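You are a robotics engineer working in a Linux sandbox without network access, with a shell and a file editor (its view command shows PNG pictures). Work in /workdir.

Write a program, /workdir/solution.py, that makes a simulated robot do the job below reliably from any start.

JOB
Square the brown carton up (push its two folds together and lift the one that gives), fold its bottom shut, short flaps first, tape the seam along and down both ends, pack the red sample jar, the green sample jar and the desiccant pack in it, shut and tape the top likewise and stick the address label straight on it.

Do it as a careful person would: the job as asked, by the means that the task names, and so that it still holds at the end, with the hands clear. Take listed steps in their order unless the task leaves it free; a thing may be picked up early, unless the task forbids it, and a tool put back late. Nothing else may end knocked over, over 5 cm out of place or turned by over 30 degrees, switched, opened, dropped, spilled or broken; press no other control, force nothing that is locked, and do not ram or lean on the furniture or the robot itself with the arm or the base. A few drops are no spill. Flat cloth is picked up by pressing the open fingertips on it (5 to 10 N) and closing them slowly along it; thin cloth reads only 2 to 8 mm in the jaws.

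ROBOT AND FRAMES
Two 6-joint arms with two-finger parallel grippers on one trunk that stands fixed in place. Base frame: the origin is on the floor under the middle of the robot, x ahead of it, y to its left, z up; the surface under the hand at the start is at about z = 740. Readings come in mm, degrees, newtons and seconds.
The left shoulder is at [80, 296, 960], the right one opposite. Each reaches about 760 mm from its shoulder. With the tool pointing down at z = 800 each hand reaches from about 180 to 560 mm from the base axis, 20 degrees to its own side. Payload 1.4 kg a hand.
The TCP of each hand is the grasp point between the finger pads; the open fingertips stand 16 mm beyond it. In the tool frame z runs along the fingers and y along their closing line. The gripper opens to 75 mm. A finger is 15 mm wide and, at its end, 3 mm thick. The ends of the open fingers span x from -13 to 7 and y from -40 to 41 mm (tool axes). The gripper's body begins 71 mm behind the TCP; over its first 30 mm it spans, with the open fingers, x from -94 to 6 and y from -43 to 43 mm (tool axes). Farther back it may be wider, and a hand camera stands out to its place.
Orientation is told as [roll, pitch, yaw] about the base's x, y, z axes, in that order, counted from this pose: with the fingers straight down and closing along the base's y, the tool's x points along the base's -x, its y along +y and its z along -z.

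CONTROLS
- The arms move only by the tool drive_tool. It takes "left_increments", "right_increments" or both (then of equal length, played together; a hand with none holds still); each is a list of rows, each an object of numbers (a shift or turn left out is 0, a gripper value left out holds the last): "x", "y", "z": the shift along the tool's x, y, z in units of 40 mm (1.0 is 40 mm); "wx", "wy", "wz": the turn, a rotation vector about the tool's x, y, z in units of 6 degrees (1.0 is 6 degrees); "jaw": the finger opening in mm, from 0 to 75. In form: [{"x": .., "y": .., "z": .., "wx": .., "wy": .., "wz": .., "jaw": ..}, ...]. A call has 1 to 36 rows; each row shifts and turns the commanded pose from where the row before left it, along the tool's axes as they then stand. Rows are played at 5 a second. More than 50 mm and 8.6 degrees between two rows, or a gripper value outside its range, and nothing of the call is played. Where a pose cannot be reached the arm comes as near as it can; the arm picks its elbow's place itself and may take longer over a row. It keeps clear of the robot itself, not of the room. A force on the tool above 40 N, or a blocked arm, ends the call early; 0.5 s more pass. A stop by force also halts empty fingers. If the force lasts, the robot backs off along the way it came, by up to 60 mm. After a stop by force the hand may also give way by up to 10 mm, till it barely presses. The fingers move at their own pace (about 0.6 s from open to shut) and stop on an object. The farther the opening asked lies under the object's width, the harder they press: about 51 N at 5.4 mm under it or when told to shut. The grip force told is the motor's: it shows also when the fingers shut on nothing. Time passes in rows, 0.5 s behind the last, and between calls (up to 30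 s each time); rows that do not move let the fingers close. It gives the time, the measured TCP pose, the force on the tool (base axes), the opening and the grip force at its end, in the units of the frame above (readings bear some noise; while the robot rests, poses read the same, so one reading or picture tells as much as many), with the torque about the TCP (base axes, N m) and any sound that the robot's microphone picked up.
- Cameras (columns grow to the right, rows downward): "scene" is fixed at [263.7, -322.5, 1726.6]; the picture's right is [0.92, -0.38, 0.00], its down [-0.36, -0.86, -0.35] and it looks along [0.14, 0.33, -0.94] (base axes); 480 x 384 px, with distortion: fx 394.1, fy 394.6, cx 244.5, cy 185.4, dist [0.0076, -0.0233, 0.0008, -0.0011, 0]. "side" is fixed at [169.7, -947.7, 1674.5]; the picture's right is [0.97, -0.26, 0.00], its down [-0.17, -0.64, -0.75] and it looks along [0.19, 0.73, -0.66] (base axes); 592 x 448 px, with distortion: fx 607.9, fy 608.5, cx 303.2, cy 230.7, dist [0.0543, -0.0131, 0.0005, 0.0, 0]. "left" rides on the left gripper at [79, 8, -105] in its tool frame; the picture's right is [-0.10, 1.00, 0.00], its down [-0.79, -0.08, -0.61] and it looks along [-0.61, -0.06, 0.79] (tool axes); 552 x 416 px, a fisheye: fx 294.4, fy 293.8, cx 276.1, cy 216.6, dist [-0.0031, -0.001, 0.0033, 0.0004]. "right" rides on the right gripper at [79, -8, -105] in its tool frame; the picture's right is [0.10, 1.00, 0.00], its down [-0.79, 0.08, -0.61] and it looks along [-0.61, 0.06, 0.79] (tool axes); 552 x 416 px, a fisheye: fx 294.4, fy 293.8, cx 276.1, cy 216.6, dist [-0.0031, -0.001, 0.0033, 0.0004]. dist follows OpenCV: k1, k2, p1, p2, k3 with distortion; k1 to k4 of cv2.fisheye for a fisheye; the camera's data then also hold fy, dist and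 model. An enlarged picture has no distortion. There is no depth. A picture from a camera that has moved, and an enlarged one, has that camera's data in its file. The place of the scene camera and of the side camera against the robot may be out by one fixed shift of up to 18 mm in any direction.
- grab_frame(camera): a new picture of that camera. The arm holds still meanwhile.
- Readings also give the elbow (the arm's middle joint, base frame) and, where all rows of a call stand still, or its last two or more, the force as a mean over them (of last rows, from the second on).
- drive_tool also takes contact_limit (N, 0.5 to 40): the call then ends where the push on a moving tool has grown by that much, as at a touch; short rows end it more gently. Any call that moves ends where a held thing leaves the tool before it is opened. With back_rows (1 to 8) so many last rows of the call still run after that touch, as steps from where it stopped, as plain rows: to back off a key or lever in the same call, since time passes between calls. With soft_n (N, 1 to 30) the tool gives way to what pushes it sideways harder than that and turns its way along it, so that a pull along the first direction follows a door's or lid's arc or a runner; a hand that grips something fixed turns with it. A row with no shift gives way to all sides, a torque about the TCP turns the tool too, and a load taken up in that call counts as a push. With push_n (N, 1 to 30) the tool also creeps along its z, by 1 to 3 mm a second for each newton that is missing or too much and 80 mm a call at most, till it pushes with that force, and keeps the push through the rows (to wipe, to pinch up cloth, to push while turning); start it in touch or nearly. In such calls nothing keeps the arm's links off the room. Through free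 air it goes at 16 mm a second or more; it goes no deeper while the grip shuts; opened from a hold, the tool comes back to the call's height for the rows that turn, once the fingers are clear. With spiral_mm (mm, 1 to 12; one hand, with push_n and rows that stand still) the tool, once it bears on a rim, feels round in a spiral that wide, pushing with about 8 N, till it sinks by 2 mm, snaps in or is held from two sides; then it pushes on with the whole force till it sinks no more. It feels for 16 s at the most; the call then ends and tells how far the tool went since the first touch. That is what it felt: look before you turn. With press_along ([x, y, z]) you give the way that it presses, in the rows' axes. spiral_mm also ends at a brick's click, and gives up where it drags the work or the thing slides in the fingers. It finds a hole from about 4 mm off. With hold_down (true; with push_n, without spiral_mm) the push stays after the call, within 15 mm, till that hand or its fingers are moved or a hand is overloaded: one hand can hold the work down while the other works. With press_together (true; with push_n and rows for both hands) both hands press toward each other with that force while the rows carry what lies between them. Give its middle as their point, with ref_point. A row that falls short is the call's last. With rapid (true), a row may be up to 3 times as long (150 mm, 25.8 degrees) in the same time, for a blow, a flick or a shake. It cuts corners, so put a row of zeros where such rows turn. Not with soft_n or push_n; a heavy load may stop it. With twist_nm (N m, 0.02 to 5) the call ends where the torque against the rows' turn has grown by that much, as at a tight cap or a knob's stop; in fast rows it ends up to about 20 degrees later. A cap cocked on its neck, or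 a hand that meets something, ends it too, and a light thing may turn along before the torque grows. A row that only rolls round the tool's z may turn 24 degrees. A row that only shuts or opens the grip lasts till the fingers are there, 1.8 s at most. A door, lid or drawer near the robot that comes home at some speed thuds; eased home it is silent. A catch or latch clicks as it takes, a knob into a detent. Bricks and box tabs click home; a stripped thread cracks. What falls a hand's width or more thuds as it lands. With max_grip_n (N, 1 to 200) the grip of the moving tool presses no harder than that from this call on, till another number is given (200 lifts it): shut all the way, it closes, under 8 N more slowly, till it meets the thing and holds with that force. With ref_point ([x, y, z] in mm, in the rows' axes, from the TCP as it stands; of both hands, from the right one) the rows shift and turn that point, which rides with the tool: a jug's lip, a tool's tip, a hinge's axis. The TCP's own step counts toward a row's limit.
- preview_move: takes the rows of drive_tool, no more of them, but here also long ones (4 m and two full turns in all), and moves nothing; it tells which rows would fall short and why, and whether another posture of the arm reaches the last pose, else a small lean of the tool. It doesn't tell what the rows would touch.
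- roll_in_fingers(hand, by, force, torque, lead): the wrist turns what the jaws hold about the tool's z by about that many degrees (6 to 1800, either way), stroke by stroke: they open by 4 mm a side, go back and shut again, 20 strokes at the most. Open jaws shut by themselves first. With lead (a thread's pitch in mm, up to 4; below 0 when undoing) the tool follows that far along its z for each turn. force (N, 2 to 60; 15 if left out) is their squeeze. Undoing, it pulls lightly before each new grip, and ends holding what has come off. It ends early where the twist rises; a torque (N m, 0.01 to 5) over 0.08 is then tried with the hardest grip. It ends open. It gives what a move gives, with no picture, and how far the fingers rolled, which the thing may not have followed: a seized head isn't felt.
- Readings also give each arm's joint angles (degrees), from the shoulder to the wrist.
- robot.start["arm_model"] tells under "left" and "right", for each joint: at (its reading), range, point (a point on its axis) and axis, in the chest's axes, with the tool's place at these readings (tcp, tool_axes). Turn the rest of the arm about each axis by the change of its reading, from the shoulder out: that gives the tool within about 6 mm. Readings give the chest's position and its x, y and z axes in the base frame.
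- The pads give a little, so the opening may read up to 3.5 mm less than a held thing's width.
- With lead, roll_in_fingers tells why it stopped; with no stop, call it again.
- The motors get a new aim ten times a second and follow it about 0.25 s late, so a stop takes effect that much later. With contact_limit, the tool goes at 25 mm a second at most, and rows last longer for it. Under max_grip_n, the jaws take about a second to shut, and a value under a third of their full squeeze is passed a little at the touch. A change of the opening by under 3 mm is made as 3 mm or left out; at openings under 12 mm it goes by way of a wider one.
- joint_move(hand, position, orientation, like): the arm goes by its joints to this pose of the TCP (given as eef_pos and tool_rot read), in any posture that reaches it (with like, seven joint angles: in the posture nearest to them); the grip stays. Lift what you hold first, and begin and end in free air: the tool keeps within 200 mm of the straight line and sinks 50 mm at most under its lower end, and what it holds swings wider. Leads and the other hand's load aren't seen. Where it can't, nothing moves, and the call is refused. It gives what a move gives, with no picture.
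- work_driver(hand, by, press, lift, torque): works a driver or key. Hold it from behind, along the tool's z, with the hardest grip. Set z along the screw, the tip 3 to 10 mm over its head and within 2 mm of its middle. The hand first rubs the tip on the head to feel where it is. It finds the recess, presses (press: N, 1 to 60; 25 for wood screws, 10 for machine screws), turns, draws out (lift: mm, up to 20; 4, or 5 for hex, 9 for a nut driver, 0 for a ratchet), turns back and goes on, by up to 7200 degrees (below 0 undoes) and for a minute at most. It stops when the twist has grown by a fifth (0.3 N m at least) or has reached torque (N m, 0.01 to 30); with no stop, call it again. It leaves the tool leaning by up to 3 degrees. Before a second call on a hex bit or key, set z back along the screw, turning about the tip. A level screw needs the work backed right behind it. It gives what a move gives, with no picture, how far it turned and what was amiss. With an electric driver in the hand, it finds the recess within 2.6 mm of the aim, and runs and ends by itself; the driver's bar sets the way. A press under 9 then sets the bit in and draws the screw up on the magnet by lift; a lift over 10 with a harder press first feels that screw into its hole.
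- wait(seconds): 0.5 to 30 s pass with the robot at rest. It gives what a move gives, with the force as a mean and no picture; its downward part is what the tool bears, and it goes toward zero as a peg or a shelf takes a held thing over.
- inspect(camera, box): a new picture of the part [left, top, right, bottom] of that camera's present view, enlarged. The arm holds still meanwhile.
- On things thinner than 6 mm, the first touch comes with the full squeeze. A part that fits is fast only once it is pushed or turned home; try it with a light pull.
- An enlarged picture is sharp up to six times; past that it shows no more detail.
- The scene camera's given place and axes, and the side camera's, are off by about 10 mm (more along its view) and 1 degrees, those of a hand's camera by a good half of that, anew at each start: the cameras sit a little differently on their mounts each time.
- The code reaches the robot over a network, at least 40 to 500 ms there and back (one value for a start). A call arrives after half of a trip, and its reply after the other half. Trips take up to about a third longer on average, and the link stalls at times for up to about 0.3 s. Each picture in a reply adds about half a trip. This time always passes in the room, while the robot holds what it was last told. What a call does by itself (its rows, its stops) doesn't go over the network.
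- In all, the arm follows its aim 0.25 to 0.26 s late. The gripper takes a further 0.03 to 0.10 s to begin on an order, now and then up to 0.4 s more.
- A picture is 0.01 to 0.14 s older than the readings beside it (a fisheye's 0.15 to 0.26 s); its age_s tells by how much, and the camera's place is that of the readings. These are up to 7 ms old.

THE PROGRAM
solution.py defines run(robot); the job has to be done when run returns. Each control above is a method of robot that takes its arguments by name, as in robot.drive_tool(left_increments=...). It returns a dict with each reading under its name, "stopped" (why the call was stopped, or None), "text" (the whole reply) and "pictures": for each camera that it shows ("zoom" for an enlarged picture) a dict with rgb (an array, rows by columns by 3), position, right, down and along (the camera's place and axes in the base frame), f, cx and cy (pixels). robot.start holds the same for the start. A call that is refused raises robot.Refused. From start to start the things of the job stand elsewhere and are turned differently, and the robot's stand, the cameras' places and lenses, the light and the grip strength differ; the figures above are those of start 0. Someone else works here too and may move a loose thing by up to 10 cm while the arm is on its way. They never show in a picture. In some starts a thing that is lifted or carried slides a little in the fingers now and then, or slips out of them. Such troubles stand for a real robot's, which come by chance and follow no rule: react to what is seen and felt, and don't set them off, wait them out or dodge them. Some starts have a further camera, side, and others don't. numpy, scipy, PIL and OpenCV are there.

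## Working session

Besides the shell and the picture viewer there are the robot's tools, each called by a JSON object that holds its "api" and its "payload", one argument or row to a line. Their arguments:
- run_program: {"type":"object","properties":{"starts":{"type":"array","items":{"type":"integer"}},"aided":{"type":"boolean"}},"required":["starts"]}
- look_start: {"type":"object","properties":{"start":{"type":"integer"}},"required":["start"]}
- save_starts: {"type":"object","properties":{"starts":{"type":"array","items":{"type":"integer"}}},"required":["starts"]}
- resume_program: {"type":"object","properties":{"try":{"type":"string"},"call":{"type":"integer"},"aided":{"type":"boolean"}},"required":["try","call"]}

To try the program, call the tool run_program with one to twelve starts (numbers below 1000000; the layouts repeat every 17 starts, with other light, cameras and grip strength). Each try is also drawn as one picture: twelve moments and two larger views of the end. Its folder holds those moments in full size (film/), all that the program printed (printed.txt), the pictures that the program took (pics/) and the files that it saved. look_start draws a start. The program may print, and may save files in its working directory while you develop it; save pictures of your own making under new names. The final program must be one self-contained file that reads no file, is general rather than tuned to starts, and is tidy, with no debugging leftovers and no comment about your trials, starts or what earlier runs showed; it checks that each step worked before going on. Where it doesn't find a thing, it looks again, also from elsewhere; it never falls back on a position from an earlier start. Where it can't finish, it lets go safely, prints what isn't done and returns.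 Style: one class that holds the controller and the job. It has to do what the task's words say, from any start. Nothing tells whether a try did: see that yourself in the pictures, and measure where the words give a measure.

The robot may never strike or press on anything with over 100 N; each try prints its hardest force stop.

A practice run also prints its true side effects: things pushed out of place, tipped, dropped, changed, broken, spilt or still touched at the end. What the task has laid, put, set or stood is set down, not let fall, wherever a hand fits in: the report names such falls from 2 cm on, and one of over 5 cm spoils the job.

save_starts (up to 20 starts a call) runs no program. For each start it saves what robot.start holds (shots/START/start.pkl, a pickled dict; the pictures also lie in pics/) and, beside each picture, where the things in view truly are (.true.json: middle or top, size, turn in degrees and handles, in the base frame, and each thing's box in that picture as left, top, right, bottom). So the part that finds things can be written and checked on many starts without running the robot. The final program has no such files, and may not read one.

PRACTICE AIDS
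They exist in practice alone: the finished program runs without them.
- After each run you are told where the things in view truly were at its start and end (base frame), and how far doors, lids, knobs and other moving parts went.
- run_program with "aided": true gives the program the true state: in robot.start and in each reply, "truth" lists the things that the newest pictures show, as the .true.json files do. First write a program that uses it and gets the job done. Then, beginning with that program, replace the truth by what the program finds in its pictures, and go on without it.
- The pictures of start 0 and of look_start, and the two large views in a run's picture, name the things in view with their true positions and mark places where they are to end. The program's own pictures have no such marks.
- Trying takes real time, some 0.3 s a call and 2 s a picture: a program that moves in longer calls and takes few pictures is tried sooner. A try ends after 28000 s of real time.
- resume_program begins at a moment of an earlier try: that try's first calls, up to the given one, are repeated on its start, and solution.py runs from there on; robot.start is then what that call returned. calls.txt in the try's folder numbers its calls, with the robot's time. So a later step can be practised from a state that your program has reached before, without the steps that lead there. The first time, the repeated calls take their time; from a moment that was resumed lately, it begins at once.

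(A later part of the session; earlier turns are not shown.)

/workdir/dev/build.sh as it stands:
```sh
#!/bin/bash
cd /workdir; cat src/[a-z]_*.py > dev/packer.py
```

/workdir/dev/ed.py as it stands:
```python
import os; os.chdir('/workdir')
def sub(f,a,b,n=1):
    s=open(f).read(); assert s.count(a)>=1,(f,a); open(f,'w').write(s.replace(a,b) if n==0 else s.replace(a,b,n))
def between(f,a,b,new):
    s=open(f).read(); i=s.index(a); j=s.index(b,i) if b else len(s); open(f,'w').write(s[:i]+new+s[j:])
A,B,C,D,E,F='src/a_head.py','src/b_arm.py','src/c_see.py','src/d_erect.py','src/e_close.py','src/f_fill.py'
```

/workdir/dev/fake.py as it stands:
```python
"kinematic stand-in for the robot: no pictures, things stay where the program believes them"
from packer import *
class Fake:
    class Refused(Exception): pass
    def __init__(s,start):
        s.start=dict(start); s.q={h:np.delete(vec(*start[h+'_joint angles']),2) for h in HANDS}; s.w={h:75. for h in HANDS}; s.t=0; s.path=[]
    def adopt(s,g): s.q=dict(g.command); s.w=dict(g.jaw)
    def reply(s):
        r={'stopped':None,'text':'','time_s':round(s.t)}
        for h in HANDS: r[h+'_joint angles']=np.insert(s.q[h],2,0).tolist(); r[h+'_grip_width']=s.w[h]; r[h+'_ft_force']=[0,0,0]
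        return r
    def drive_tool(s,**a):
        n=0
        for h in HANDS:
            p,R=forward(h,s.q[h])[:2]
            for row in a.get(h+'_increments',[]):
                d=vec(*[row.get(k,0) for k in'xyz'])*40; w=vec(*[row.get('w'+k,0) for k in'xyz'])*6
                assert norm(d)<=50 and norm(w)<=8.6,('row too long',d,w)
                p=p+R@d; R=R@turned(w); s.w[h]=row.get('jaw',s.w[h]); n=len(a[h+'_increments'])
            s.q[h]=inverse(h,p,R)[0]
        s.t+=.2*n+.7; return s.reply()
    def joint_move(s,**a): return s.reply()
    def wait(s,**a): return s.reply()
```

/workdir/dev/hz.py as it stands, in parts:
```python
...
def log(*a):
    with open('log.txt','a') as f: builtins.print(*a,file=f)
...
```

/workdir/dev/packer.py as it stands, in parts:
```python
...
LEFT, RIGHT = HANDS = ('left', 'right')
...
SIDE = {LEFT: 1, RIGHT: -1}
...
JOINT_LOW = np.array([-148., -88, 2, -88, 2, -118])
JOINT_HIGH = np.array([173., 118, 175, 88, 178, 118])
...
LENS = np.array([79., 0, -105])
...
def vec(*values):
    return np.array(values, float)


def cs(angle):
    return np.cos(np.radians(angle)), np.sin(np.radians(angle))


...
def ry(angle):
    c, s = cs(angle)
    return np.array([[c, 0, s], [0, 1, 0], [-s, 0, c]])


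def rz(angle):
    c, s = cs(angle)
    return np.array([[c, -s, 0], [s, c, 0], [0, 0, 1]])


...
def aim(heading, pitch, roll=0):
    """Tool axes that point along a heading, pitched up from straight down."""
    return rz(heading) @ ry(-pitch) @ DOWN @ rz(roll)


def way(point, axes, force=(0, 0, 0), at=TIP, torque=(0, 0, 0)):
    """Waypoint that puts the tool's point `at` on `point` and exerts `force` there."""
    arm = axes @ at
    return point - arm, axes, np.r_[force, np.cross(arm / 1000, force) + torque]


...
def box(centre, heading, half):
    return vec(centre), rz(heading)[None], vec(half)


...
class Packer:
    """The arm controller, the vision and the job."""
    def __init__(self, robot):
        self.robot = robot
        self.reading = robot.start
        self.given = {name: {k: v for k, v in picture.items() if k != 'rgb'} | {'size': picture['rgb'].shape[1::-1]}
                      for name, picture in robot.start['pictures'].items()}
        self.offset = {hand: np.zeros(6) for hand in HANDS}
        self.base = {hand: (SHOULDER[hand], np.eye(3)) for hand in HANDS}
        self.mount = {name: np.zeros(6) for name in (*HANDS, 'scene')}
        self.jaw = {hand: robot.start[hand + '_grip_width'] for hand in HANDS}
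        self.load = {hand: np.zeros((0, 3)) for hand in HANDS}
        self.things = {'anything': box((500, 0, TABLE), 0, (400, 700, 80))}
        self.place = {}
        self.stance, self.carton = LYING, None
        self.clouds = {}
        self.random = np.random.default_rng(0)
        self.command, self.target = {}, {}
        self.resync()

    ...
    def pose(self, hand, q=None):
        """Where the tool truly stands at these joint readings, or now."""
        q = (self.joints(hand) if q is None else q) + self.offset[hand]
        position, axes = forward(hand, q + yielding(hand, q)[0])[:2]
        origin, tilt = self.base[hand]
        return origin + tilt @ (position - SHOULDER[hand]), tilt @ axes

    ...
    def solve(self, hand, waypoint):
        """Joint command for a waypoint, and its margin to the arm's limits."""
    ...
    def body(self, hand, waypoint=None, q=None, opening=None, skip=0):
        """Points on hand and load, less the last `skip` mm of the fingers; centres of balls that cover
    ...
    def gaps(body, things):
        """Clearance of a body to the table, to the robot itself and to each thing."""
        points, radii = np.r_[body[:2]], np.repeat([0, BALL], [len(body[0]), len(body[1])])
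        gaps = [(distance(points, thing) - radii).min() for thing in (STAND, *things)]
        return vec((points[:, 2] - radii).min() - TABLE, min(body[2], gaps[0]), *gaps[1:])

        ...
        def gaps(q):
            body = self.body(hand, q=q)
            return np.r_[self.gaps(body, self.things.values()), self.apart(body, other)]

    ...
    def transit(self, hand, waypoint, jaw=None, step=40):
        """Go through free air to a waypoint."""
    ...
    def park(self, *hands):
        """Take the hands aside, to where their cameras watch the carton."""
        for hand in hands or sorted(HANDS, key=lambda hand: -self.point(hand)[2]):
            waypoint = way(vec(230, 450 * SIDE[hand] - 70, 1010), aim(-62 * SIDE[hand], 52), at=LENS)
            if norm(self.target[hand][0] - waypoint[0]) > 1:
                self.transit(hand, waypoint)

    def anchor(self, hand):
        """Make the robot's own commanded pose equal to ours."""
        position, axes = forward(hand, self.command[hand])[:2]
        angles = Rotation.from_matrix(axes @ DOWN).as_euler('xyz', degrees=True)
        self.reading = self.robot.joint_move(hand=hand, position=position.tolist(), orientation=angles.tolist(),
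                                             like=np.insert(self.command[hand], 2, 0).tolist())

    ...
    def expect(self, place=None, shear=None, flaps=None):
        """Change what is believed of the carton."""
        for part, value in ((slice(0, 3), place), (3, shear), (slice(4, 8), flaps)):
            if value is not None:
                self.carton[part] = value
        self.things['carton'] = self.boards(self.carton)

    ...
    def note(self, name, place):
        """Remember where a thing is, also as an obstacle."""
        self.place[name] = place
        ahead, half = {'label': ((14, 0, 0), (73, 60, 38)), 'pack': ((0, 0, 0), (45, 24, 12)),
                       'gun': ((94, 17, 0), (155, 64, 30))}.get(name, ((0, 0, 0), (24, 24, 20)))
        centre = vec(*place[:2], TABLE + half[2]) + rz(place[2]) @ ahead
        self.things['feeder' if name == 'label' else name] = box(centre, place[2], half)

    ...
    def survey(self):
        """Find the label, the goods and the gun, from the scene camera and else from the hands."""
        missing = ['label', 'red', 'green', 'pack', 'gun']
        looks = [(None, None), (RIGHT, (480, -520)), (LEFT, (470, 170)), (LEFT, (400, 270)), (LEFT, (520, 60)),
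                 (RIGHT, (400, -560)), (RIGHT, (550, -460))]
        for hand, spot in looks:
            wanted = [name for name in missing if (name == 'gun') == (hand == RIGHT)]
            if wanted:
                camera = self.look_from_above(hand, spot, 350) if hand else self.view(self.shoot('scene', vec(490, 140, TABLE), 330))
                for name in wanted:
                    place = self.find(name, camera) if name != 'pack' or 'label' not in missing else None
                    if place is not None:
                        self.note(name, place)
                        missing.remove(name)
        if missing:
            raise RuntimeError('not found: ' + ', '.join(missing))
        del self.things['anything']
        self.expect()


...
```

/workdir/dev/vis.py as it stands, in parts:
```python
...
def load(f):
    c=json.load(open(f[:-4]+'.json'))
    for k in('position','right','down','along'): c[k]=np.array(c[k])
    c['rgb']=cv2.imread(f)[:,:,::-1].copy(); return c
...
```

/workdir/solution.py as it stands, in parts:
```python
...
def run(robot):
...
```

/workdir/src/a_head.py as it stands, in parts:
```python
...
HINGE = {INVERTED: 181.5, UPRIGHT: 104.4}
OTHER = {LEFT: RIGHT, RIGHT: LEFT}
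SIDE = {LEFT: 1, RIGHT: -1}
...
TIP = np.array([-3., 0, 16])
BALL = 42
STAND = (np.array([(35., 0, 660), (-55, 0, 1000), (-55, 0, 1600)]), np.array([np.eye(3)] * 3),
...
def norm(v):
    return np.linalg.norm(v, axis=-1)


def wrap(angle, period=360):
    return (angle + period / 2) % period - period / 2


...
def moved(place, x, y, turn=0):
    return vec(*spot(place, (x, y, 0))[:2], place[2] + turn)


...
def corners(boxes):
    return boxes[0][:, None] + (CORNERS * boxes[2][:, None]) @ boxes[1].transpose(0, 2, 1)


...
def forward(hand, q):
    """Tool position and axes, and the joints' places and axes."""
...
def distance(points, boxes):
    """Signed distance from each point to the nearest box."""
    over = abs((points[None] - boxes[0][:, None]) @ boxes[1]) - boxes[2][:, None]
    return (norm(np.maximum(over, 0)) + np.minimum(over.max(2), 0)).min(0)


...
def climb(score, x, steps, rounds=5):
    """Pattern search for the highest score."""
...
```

View /tmp/m.png

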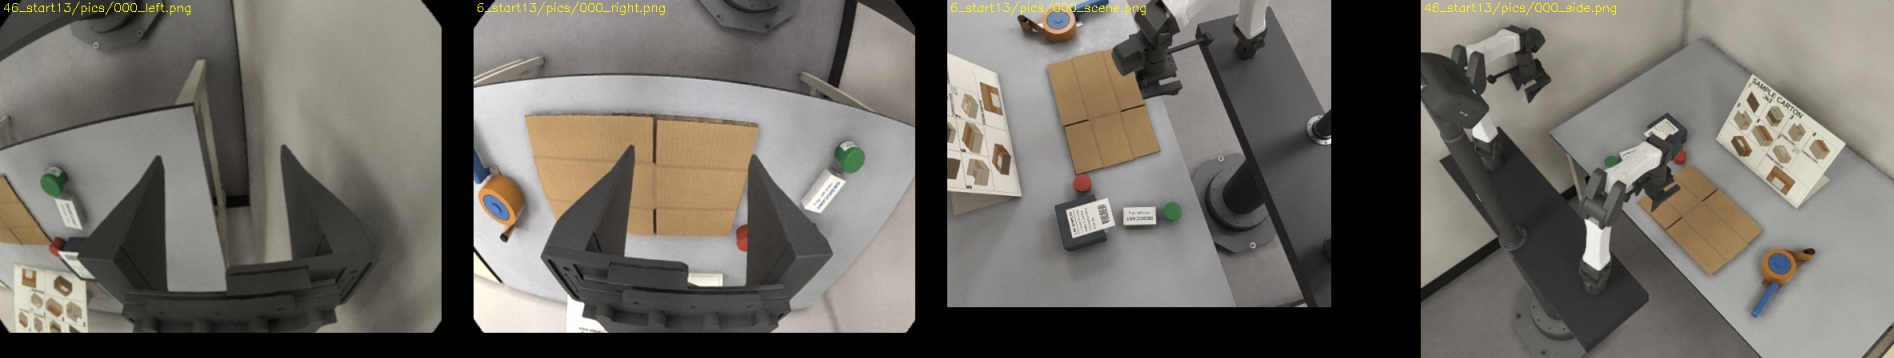

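```bash
cd /workdir && cat > /tmp/t10.py <<'E'
import sys,os; sys.path.insert(0,'/workdir/dev'); os.chdir('/tmp')
from hz import *
class R: start=pickle.load(open('/workdir/shots/13/start.pkl','rb'))
g=Packer(R); g.things={}
for h,eyes in((LEFT,[(230,380,1010),(260,330,1040),(330,330,1040),(400,330,1060)]),(RIGHT,[(230,-520,1010),(300,-520,1040),(380,-540,1060),(200,-450,1040)])):
  for e in eyes:
    d=vec(460,-140,850)-e; hd=np.degrees(np.arctan2(d[1],d[0])); pi=np.degrees(np.arctan2(norm(d[:2]),-d[2]))
    for roll in(0,45,90,-45,-90,180):
        lens=aim(hd,pi,roll)@ry(-19); w=way(vec(*e),lens@ry(37.7),at=LENS); q,m=g.solve(h,w)
        if m>12: b=g.body(h,q=q,opening=75); print(h,e,roll,q.round(),round(m),g.gaps(b,[]).round(),b[0].min(0).round(),b[0].max(0).round())
E
python3 /tmp/t10.py
```

```text
left (230, 380, 1010) 0 [-19. -21. 122.  72.  35. -82.] 16 [178.  58.] [200. 217. 991.] [ 348.  412. 1175.]
left (260, 330, 1040) 0 [ -1. -20. 116.  58.  44. -57.] 30 [178.  58.] [ 230.  159. 1021.] [ 380.  362. 1202.]
left (260, 330, 1040) 45 [ 11. -50. 142.  39.  57. -77.] 33 [178.  58.] [149. 153. 987.] [ 322.  356. 1166.]
left (330, 330, 1040) 0 [  0.  -4. 103.  63.  42. -66.] 25 [178.  58.] [ 293.  158. 1021.] [ 433.  361. 1201.]
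left (330, 330, 1040) 45 [  4. -32. 134.  37.  47. -91.] 27 [178.  58.] [209. 158. 985.] [ 374.  357. 1166.]
left (400, 330, 1060) 45 [   1.  -14.  117.   47.   43. -106.] 12 [178.  58.] [263. 158. 999.] [ 429.  359. 1184.]
```

```bash
cd /workdir && cat > /tmp/t10.py <<'E'
import sys,os; sys.path.insert(0,'/workdir/dev'); os.chdir('/tmp')
from hz import *
class R: start=pickle.load(open('/workdir/shots/13/start.pkl','rb'))
g=Packer(R); g.things={}; rng=np.random.default_rng(0)
cams=[vec(*pickle.load(open(f'/workdir/shots/{s}/start.pkl','rb'))['pictures']['scene']['position']) for s in range(17)]
pts=np.array([(460+150*cs(a)[0],-150+150*cs(a)[1],z) for a in range(0,360,45) for z in(740,1000)])
def ev(h,q):
    p,A,pl,_=forward(h,q); eye=p+A@LENS; L=A@ry(-37.7)@rz(-6*SIDE[h]*0); s=(pts-eye)@L; u=np.degrees(np.arctan2(s[:,:2],s[:,2:]))
    view=min((39-u[:,0]).min(),(u[:,0]-2).min(),(45-abs(u[:,1])).min()); m=min((q-JOINT_LOW).min(),(JOINT_HIGH-q).min(),q[2]-25)
    b=g.body(h,q=q,opening=75); P=np.r_[b[0],b[1]]; r=np.r_[np.zeros(len(b[0])),np.full(len(b[1]),42)]; occ=[]
    for c in cams:
        Q=c+(P-c)*((c[2]-760)/(c[2]-P[:,2]))[:,None]; Q[:,2]=0
        occ.append((distance(Q,box((480,-40 if h==LEFT else -150,0),0,(150,330 if h==LEFT else 190,10)))-1.7*r).min())
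    return vec(view*4,(m-10)*2,np.percentile(occ,15),g.gaps(b,[]).min()-35,520-P[:,1].max(),P[:,1].min()+680,b[0][:,2].min()-900,(680-norm(eye-(460,-150,860)))/3),eye
for h in HANDS:
    res=[]
    for k in range(14):
        q=rng.uniform([-70,-50,60,-60,20,-100],[20,30,150,80,160,100]); q,v=climb(lambda q:-np.log(np.exp(-ev(h,q)[0]/15).sum()),q,[20]*6,4); res.append((v,q))
    for v,q in sorted(res,key=lambda a:-a[0])[:3]: print(h,q.round(),*[a.round() for a in ev(h,q)])
E
time python3 /tmp/t10.py
```

```text
left [ 35. -61. 138.  45.  74.  82.] [  7.  35. 124.  23.  98. 764. 134.  38.] [  57.  138. 1134.]
left [-14. -44. 128.  61.  22.  34.] [ 10.  20.  80.  23. 173. 820. 172.  26.] [  88.  222. 1150.]
left [-25.  -4. 106.  66.  34. -79.] [ 11.  24.  41.  23.  53. 951. 100.  18.] [ 300.  433. 1021.]
right [-13. -55. 101.  75.  58.  71.] [  2.   6. 163.  23. 664. 347. 266.  40.] [  66. -167. 1256.]
right [ -8. -49. 111.  75.  62. 104.] [ -5.   5.  58.  23. 673. 338. 202.  58.] [ 160. -178. 1265.]
right [-33. -39. 104.  70.  36.  61.] [ -9.  15.  24.  23. 719. 293. 254.  54.] [ 142. -219. 1264.]
real	0m4.499s
user	0m4.548s
sys	0m0.052s
```

```bash
cd /workdir && python3 - <<'E'
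import sys; sys.path.insert(0,'/workdir/dev')
from ed import *
sub(A,"BALL = 42","PARKED = {LEFT: np.array([-25., -4, 106, 66, 34, -79]), RIGHT: np.array([-33., -39, 104, 70, 36, 61])}\nBALL = 42")
between(B,"            waypoint = way(vec(230, 450","    def anchor(","""            if norm(self.command[hand] - PARKED[hand]) > 1:
                self.transit(hand, (*self.pose(hand, PARKED[hand]), np.zeros(6)))

""")
sub(B,"(400, 700, 80))}","(400, 700, 80)),\n                       'wall': box((400, 700, 1000), 0, (600, 130, 600))}")
E
bash dev/build.sh
cat > dev/dry.py <<'E'
"python3 dry.py STARTS : runs solution.py on the kinematic stand-in, believing what is expected"
import sys,os,glob,json,importlib; sys.path[:0]=['/workdir/dev','/workdir']; os.makedirs('/tmp/dry',exist_ok=True); os.chdir('/tmp/dry')
import hz,packer
from hz import *
from fake import Fake
def layout(s):
    l={}
    for f in glob.glob(f'/workdir/shots/{s}/**/*.true.json',recursive=True):
        d=json.load(open(f)); l.update({t['name']:t for t in(d if isinstance(d,list) else d['things'])})
    P=lambda n,d=0:vec(*l[n]['centre'][:2],wrap(l[n]['yaw']+d)); a,b=(vec(*l['brown carton '+n]['centre']) for n in('left wall','back wall')) if 'brown carton' not in l else (0,0)
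    flat=moved(P('brown carton'),80,0,90) if 'brown carton' in l else moved((*a[:2],np.degrees(np.arctan2(*(a-b)[1::-1]))-90),0,-115)
    G=pickle.load(open('/workdir/dev/guns.pkl','rb'))
    return flat,dict(label=P('address label',90),red=P('red sample jar'),green=P('green sample jar'),pack=P('desiccant pack'),gun=G.get(s,vec(flat[0]-65,flat[1]-369,10)))
class Dry(Dev):
    S=0
    def calibrate(g):
        g.park(); g.carton=np.r_[layout(g.S)[0],2,0,0,0,0]; g.things['placard']=box((max(690,g.carton[0]+170)+150,-100,900),0,(150,600,200))
    def survey(g):
        for n,p in layout(g.S)[1].items(): g.note(n,p)
        g.surveyed()
    def shoot(g,n,*a): return {'name':n}
    def view(g,p): return p
    def find(g,name,camera,near=None): return g.place[name]
    def locate(g,*a,**k): g.park(); g.expect()
    def glance(g,*a): pass
    def angs(g,*a,**k): pass
    def st(g,*a): pass
    def mark(g,name): hz.log(f'== {name} call {g.robot.n} t={g.robot.t} cpu={time.process_time()-g.t0:.0f}')
    def require(g,ok,why): pass
    def grip(g,h,w,**k): super().grip(h,w,**k)
if __name__=='__main__':
    hz.Dev=Dry; hz.log=lambda *a:print(*a); import solution
    for s in(range(17) if sys.argv[1]=='all' else map(int,sys.argv[1].split(','))):
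        print('-- start',s,flush=True); Dry.S=s; Dry.t0=time.process_time(); solution.run(Fake(pickle.load(open(f'/workdir/shots/{s}/start.pkl','rb'))))
E
python3 - <<'E'
import sys,pickle,numpy as np; sys.path.insert(0,'/workdir/dev')
from ed import *
pickle.dump({k:np.array(v,float) for k,v in {0:(347,-519,10),2:(508,-616,25),3:(329,-522,0),10:(378,-419,2),12:(384,-557,15),13:(447,-669,10)}.items()},open('dev/guns.pkl','wb'))
between(C,"        del self.things['anything']",None,'''        self.surveyed()

    def surveyed(self):
        """The table reaches at least as far as what stands on it."""
        del self.things['anything']
        self.expect()
        feet = np.concatenate([corners(self.things[name]).reshape(-1, 3) for name in (*GOODS, 'feeder', 'carton', 'gun')])
        self.near_edge, self.left_edge = feet[:, 0].min() - 10, feet[:, 1].max() + 10

''')
sub(A,"OTHER = {","GOODS = 'red', 'green', 'pack'\nOTHER = {")
sub('dev/fake.py',"    def wait(","    def grab_frame(s,**a): return s.reply()\n    def wait(")
E
bash dev/build.sh; python3 dev/dry.py 13
```

```text
-- start 13
== calibrate call 2 t=7 cpu=0
== survey call 2 t=7 cpu=0
                    ~^^^
  File "/workdir/solution.py", line 10, in drag
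    for h in HANDS: g.transit(h,w(p,50,0)[h],jaw=jaw)
                    ~~~~~~~~~^^^^^^^^^^^^^^^^^^^^^^^^
  File "/workdir/dev/packer.py", line 454, in transit
    raise RuntimeError(f'the {hand} hand cannot reach {waypoint[0].round()}')
RuntimeError: the left hand cannot reach [ 474. -167.  804.]

== failed call 2 t=7 cpu=0
```

```bash
cd /workdir; ls; ls src dev; cat solution.py
```

```text
dev
pics
runs
shots
solution.py
src
start0
dev:
__pycache__
build.sh
col.py
dry.py
ed.py
fake.py
go.sh
guns.pkl
hz.py
job.py
kin.py
layouts.pkl
mont.py
ov.py
packer.py
plan.py
rig.py
see.py
show.sh
vis.py

src:
a_head.py
b_arm.py
c_see.py
z_tail.py
import sys; sys.path.insert(0,'/workdir/dev')
from hz import *
def run(robot):
    g=Dev(robot)
    def drag(g):
        g.locate()
        for jaw,d in((0,(-50,20,8)),(60,(-30,10,-12))):
            p=g.carton[:3].copy(); ax={LEFT:aim(-20,20),RIGHT:aim(0,20)}
            w=lambda p,z,F:{h:local(p,(-30,130*SIDE[h],z),ax[h],(0,0,-F)) for h in HANDS}
            for h in HANDS: g.transit(h,w(p,50,0)[h],jaw=jaw)
            g.move(w(p,8,0),step=8); g.move(w(p,9,8)); g.st(LEFT); g.st(RIGHT)
            g.move(w(p+d,9,8),step=8,turn=2); g.st(LEFT); g.st(RIGHT); g.move(w(p+d,9,0)); g.move(w(p+d,60,0)); log(p+d); g.locate()
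    def label(g):
        p=g.place['label']; w=lambda o,x,z=75:local(p,(x,0,z),aim(o[0],o[1],o[2]))
        o=g.choose([(hd,pi,ro) for pi in(75,65) for hd in(0,-15,-30) for ro in(90,-90)],lambda o:{LEFT:[w(o,-90),w(o,-40),w(o,-170,90)]},without=('feeder',),opening=30); log(o)
        g.transit(LEFT,w(o,-90),jaw=30); g.peek(LEFT); g.move({LEFT:w(o,-40)},step=8); g.st(LEFT); g.peek(LEFT); g.grip(LEFT,0); g.st(LEFT); g.peek('side',spot(p,(-40,0,75)),130)
        for x,z in((-70,78),(-110,82),(-170,90)): g.move({LEFT:w(o,x,z)},step=8); g.st(LEFT); g.peek('side',spot(p,(x,0,75)),130); log(g.T('address label'))
        g.peek(LEFT)
    g.steps('calibrate','survey',drag,label)
```

```bash
cd /workdir; cat src/a_head.py; cat src/z_tail.py
```

```text
"""Erect, pack, tape and label a carton with two soft-jointed arms.

Lengths are in mm, angles in degrees, forces in N, all in the base frame.  A waypoint is
(position, axes, wrench): where the tool is to stand and what it is to exert there.  The joints
are springs, so a wrench is made by commanding them past the waypoint.  A set of boxes is
(centres, axes, half sizes).
"""
import warnings
from itertools import product

import cv2
import numpy as np
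from scipy.ndimage import map_coordinates
from scipy.spatial.distance import cdist
from scipy.spatial.transform import Rotation

LEFT, RIGHT = HANDS = ('left', 'right')
LYING, INVERTED, UPRIGHT = 'lying', 'inverted', 'upright'
HINGE = {INVERTED: 181.5, UPRIGHT: 104.4}
GOODS = 'red', 'green', 'pack'
OTHER = {LEFT: RIGHT, RIGHT: LEFT}
SIDE = {LEFT: 1, RIGHT: -1}
SHOULDER = {hand: np.array([60, 300. * SIDE[hand], 960]) for hand in HANDS}
JOINT_LOW = np.array([-148., -88, 2, -88, 2, -118])
JOINT_HIGH = np.array([173., 118, 175, 88, 178, 118])
STIFFNESS = np.array([80., 80, 80, 10, 10, 10])
SAG = np.array([0, 2.5, -1, 5.5, 1.5, 0]) / 1000
DOWN = np.diag([-1., 1, -1])
EX, EY, EZ = np.eye(3)
TIP = np.array([-3., 0, 16])
PARKED = {LEFT: np.array([-25., -4, 106, 66, 34, -79]), RIGHT: np.array([-33., -39, 104, 70, 36, 61])}
BALL = 42
STAND = (np.array([(35., 0, 660), (-55, 0, 1000), (-55, 0, 1600)]), np.array([np.eye(3)] * 3),
         np.array([(125., 450, 200), (35, 35, 400), (130, 170, 250)]))
TABLE = 740.
CARD = 3.4
LENS = np.array([79., 0, -105])
CORNERS = np.array(list(product((-1, 1), repeat=3)))


def vec(*values):
    return np.array(values, float)


def cs(angle):
    return np.cos(np.radians(angle)), np.sin(np.radians(angle))


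def rx(angle):
    c, s = cs(angle)
    return np.array([[1, 0, 0], [0, c, -s], [0, s, c]])


def ry(angle):
    c, s = cs(angle)
    return np.array([[c, 0, s], [0, 1, 0], [-s, 0, c]])


def rz(angle):
    c, s = cs(angle)
    return np.array([[c, -s, 0], [s, c, 0], [0, 0, 1]])


def turned(rotvec):
    return Rotation.from_rotvec(np.radians(rotvec)).as_matrix()


def rotvec(axes):
    return np.degrees(Rotation.from_matrix(axes).as_rotvec())


def norm(v):
    return np.linalg.norm(v, axis=-1)


def wrap(angle, period=360):
    return (angle + period / 2) % period - period / 2


def aim(heading, pitch, roll=0):
    """Tool axes that point along a heading, pitched up from straight down."""
    return rz(heading) @ ry(-pitch) @ DOWN @ rz(roll)


def way(point, axes, force=(0, 0, 0), at=TIP, torque=(0, 0, 0)):
    """Waypoint that puts the tool's point `at` on `point` and exerts `force` there."""
    arm = axes @ at
    return point - arm, axes, np.r_[force, np.cross(arm / 1000, force) + torque]


def spot(place, point):
    """A point given in the frame of a place (x, y, heading) on the table."""
    return vec(*place[:2], TABLE) + np.asarray(point) @ rz(place[2]).T


def moved(place, x, y, turn=0):
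    return vec(*spot(place, (x, y, 0))[:2], place[2] + turn)


def local(place, point, axes, force=(0, 0, 0), at=TIP, torque=(0, 0, 0)):
    """A waypoint given in the frame of a place."""
    turn = rz(place[2])
    return way(spot(place, point), turn @ axes, turn @ force, at, turn @ torque)


def shifted(waypoint, shift):
    return (waypoint[0] + shift, *waypoint[1:])


def box(centre, heading, half):
    return vec(centre), rz(heading)[None], vec(half)


def corners(boxes):
    return boxes[0][:, None] + (CORNERS * boxes[2][:, None]) @ boxes[1].transpose(0, 2, 1)


def drum(x, y, radius, low, high):
    return np.array([(x + radius * cs(a)[0], y + radius * cs(a)[1], z) for a in range(0, 360, 18) for z in (low, high)])


def forward(hand, q):
    """Tool position and axes, and the joints' places and axes."""
    g = -SIDE[hand]
    base = rz(g * q[0])
    shoulder = SHOULDER[hand] + base[:, 0] * 20
    elbow = shoulder + base @ ry(q[1]) @ (0, 0, 264)
    wrist = elbow + base @ ry(q[1] + q[2]) @ (-60, 0, 245)
    bent = base @ ry(q[1] + q[2] + q[3])
    neck = wrist + bent[:, 2] * 74
    axes = bent @ rx(g * (q[4] - 90)) @ rz(g * q[5])
    places = np.array([SHOULDER[hand], shoulder, elbow, wrist, neck, neck])
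    pins = np.array([g * EZ, base[:, 1], base[:, 1], base[:, 1], g * bent[:, 0], g * axes[:, 2]])
    return neck + axes @ (44, 0, 166.3), axes, places, pins


def inverse(hand, position, axes):
    """Joint angles for a tool pose, and how many mm of reach are left."""
    g = -SIDE[hand]
    neck = position - axes @ (44, 0, 166.3) - SHOULDER[hand]
    heading = np.degrees(np.arctan2(neck[1], neck[0]))
    local = rz(-heading) @ axes
    pitch = (np.degrees(np.arctan2(local[0, 2], local[2, 2])) + 60) % 360 - 60
    sway = -np.degrees(np.arcsin(np.clip(local[1, 2], -1, 1)))
    rest = (ry(pitch) @ rx(sway)).T @ local
    out, up = np.hypot(*neck[:2]) - 20 - 74 * cs(pitch)[1], neck[2] - 74 * cs(pitch)[0]
    span, fore = np.hypot(out, up), np.hypot(245, 60)
    bend = np.arccos(np.clip((span ** 2 - 264 ** 2 - fore ** 2) / (2 * 264 * fore), -1, 1))
    lift = np.degrees(np.arctan2(out, up) - np.arctan2(fore * np.sin(bend), 264 + fore * np.cos(bend)))
    elbow = np.degrees(bend + np.arctan2(60, 245))
    roll = np.degrees(np.arctan2(rest[1, 0], rest[0, 0]))
    return vec(g * heading, lift, elbow, pitch - lift - elbow, 90 + g * sway, g * roll), 264 + fore - span


def yielding(hand, q, wrench=np.zeros(6)):
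    """Degrees by which the links sag under the hand's weight, and by which the joints give under a wrench."""
    position, axes, places, pins = forward(hand, q)
    levers = np.cross(pins, position - places)
    sag = -SAG * (levers - np.cross(pins, axes @ (36, 0, 100)))[:, 2]
    return sag, np.degrees((levers @ wrench[:3] / 1000 + pins @ wrench[3:]) / STIFFNESS)


def panels(centre, axes, shear, flaps):
    """The carton's twelve boards.  Its x runs along the seam and its z along the tube;
    flaps[end][wall] counts the walls at -y, +x, +y, -x, and end 1 is at +z."""
    slant = vec(-cs(shear)[0], cs(shear)[1], 0) * 80
    corners = [-115 * EX - slant, 115 * EX - slant, 115 * EX + slant, -115 * EX + slant]
    boards = []
    for k in range(4):
        a, b = corners[k], corners[(k + 1) % 4]
        length, middle, rise = norm(b - a), (a + b) / 2, (50.5, 47)[k % 2]
        along = (b - a) / length
        out = vec(along[1], -along[0], 0)
        boards.append((middle + out * CARD / 2, np.c_[along, out, EZ], (length / 2, CARD / 2, rise)))
        for end, z in enumerate((-EZ, EZ)):
            c, s = cs(flaps[end][k])
            free, face = z * c - out * s, out * c + z * s
            boards.append((middle + z * rise + free * 40 + face * CARD / 2, np.c_[along, face, free],
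                           (length / 2 - 3, CARD / 2, 40)))
    centres, frames, halves = map(np.array, zip(*boards))
    return centre + centres @ axes.T, axes @ frames, halves


def distance(points, boxes):
    """Signed distance from each point to the nearest box."""
    over = abs((points[None] - boxes[0][:, None]) @ boxes[1]) - boxes[2][:, None]
    return (norm(np.maximum(over, 0)) + np.minimum(over.max(2), 0)).min(0)


def off_line(points, a, b):
    """Least distance of the points from a line segment."""
    share = np.clip((points - a) @ (b - a) / ((b - a) @ (b - a)), 0, 1)
    return norm(points - a - share[:, None] * (b - a)).min()


def cast(boxes, eye, rays):
    """How many ray lengths from the eye each ray meets its first box, and which."""
    origin = np.einsum('bi,bij->bj', eye - boxes[0], boxes[1])[:, None]
    local = rays @ boxes[1] + 1e-12
    a, b = (-boxes[2][:, None] - origin) / local, (boxes[2][:, None] - origin) / local
    enter, leave = np.minimum(a, b).max(2), np.maximum(a, b).min(2)
    hits = np.where((enter <= leave) & (enter > 0), enter, np.inf)
    return hits.min(0), hits.argmin(0)


def project(camera, points):
    local = (points - camera['position']) @ camera['axes']
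    k = camera.get('dist', np.zeros(5))
    if camera.get('model') == 'fisheye':
        radius = np.maximum(norm(local[..., :2]), 1e-9)
        t = np.arctan2(radius, local[..., 2])
        flat = local[..., :2] * (t * np.polyval([*k[::-1], 1], t * t) / radius)[..., None]
    else:
        flat = np.clip(local[..., :2] / np.maximum(local[..., 2:], 1), -1.5, 1.5)
        x, y = flat[..., 0], flat[..., 1]
        r2 = x * x + y * y
        skew = np.stack([2 * k[2] * x * y + k[3] * (r2 + 2 * x * x), k[2] * (r2 + 2 * y * y) + 2 * k[3] * x * y], -1)
        flat = flat * np.polyval([k[4], k[1], k[0], 1], r2)[..., None] + skew
    return flat * (camera['f'], camera.get('fy', camera['f'])) + (camera['cx'], camera['cy'])


def sample(image, pixels):
    return map_coordinates(image, [pixels[..., 1], pixels[..., 0]], order=1, cval=np.nan)


def ramp(value, low, high):
    return np.clip((value - low) / (high - low), 0, 1)


def climb(score, x, steps, rounds=5):
    """Pattern search for the highest score."""
    x, best = vec(*x), score(x)
    for level in range(rounds):
        for _ in range(8):
            before = best
            for step in np.diag(steps) / 2 ** level:
                for trial in (x + step, x - step):
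                    value = score(trial)
                    if value > best:
                        x, best = trial, value
                        break
            if best == before:
                break
    return x, best


SOLIDS = {'red': [('red', drum(0, 0, 25, 0, 40))], 'green': [('green', drum(0, 0, 25, 0, 40))],
          'gun': [('blue', CORNERS * (62, 11, 14) + (3, -2, 29)), ('orange', drum(129.5, 26.5, 54, 5, 53)),
                  ('blue', drum(129.5, 26.5, 37, 54, 55))]}



def run(robot):
    with warnings.catch_warnings():
        warnings.simplefilter('ignore')
        Packer(robot).work()
```

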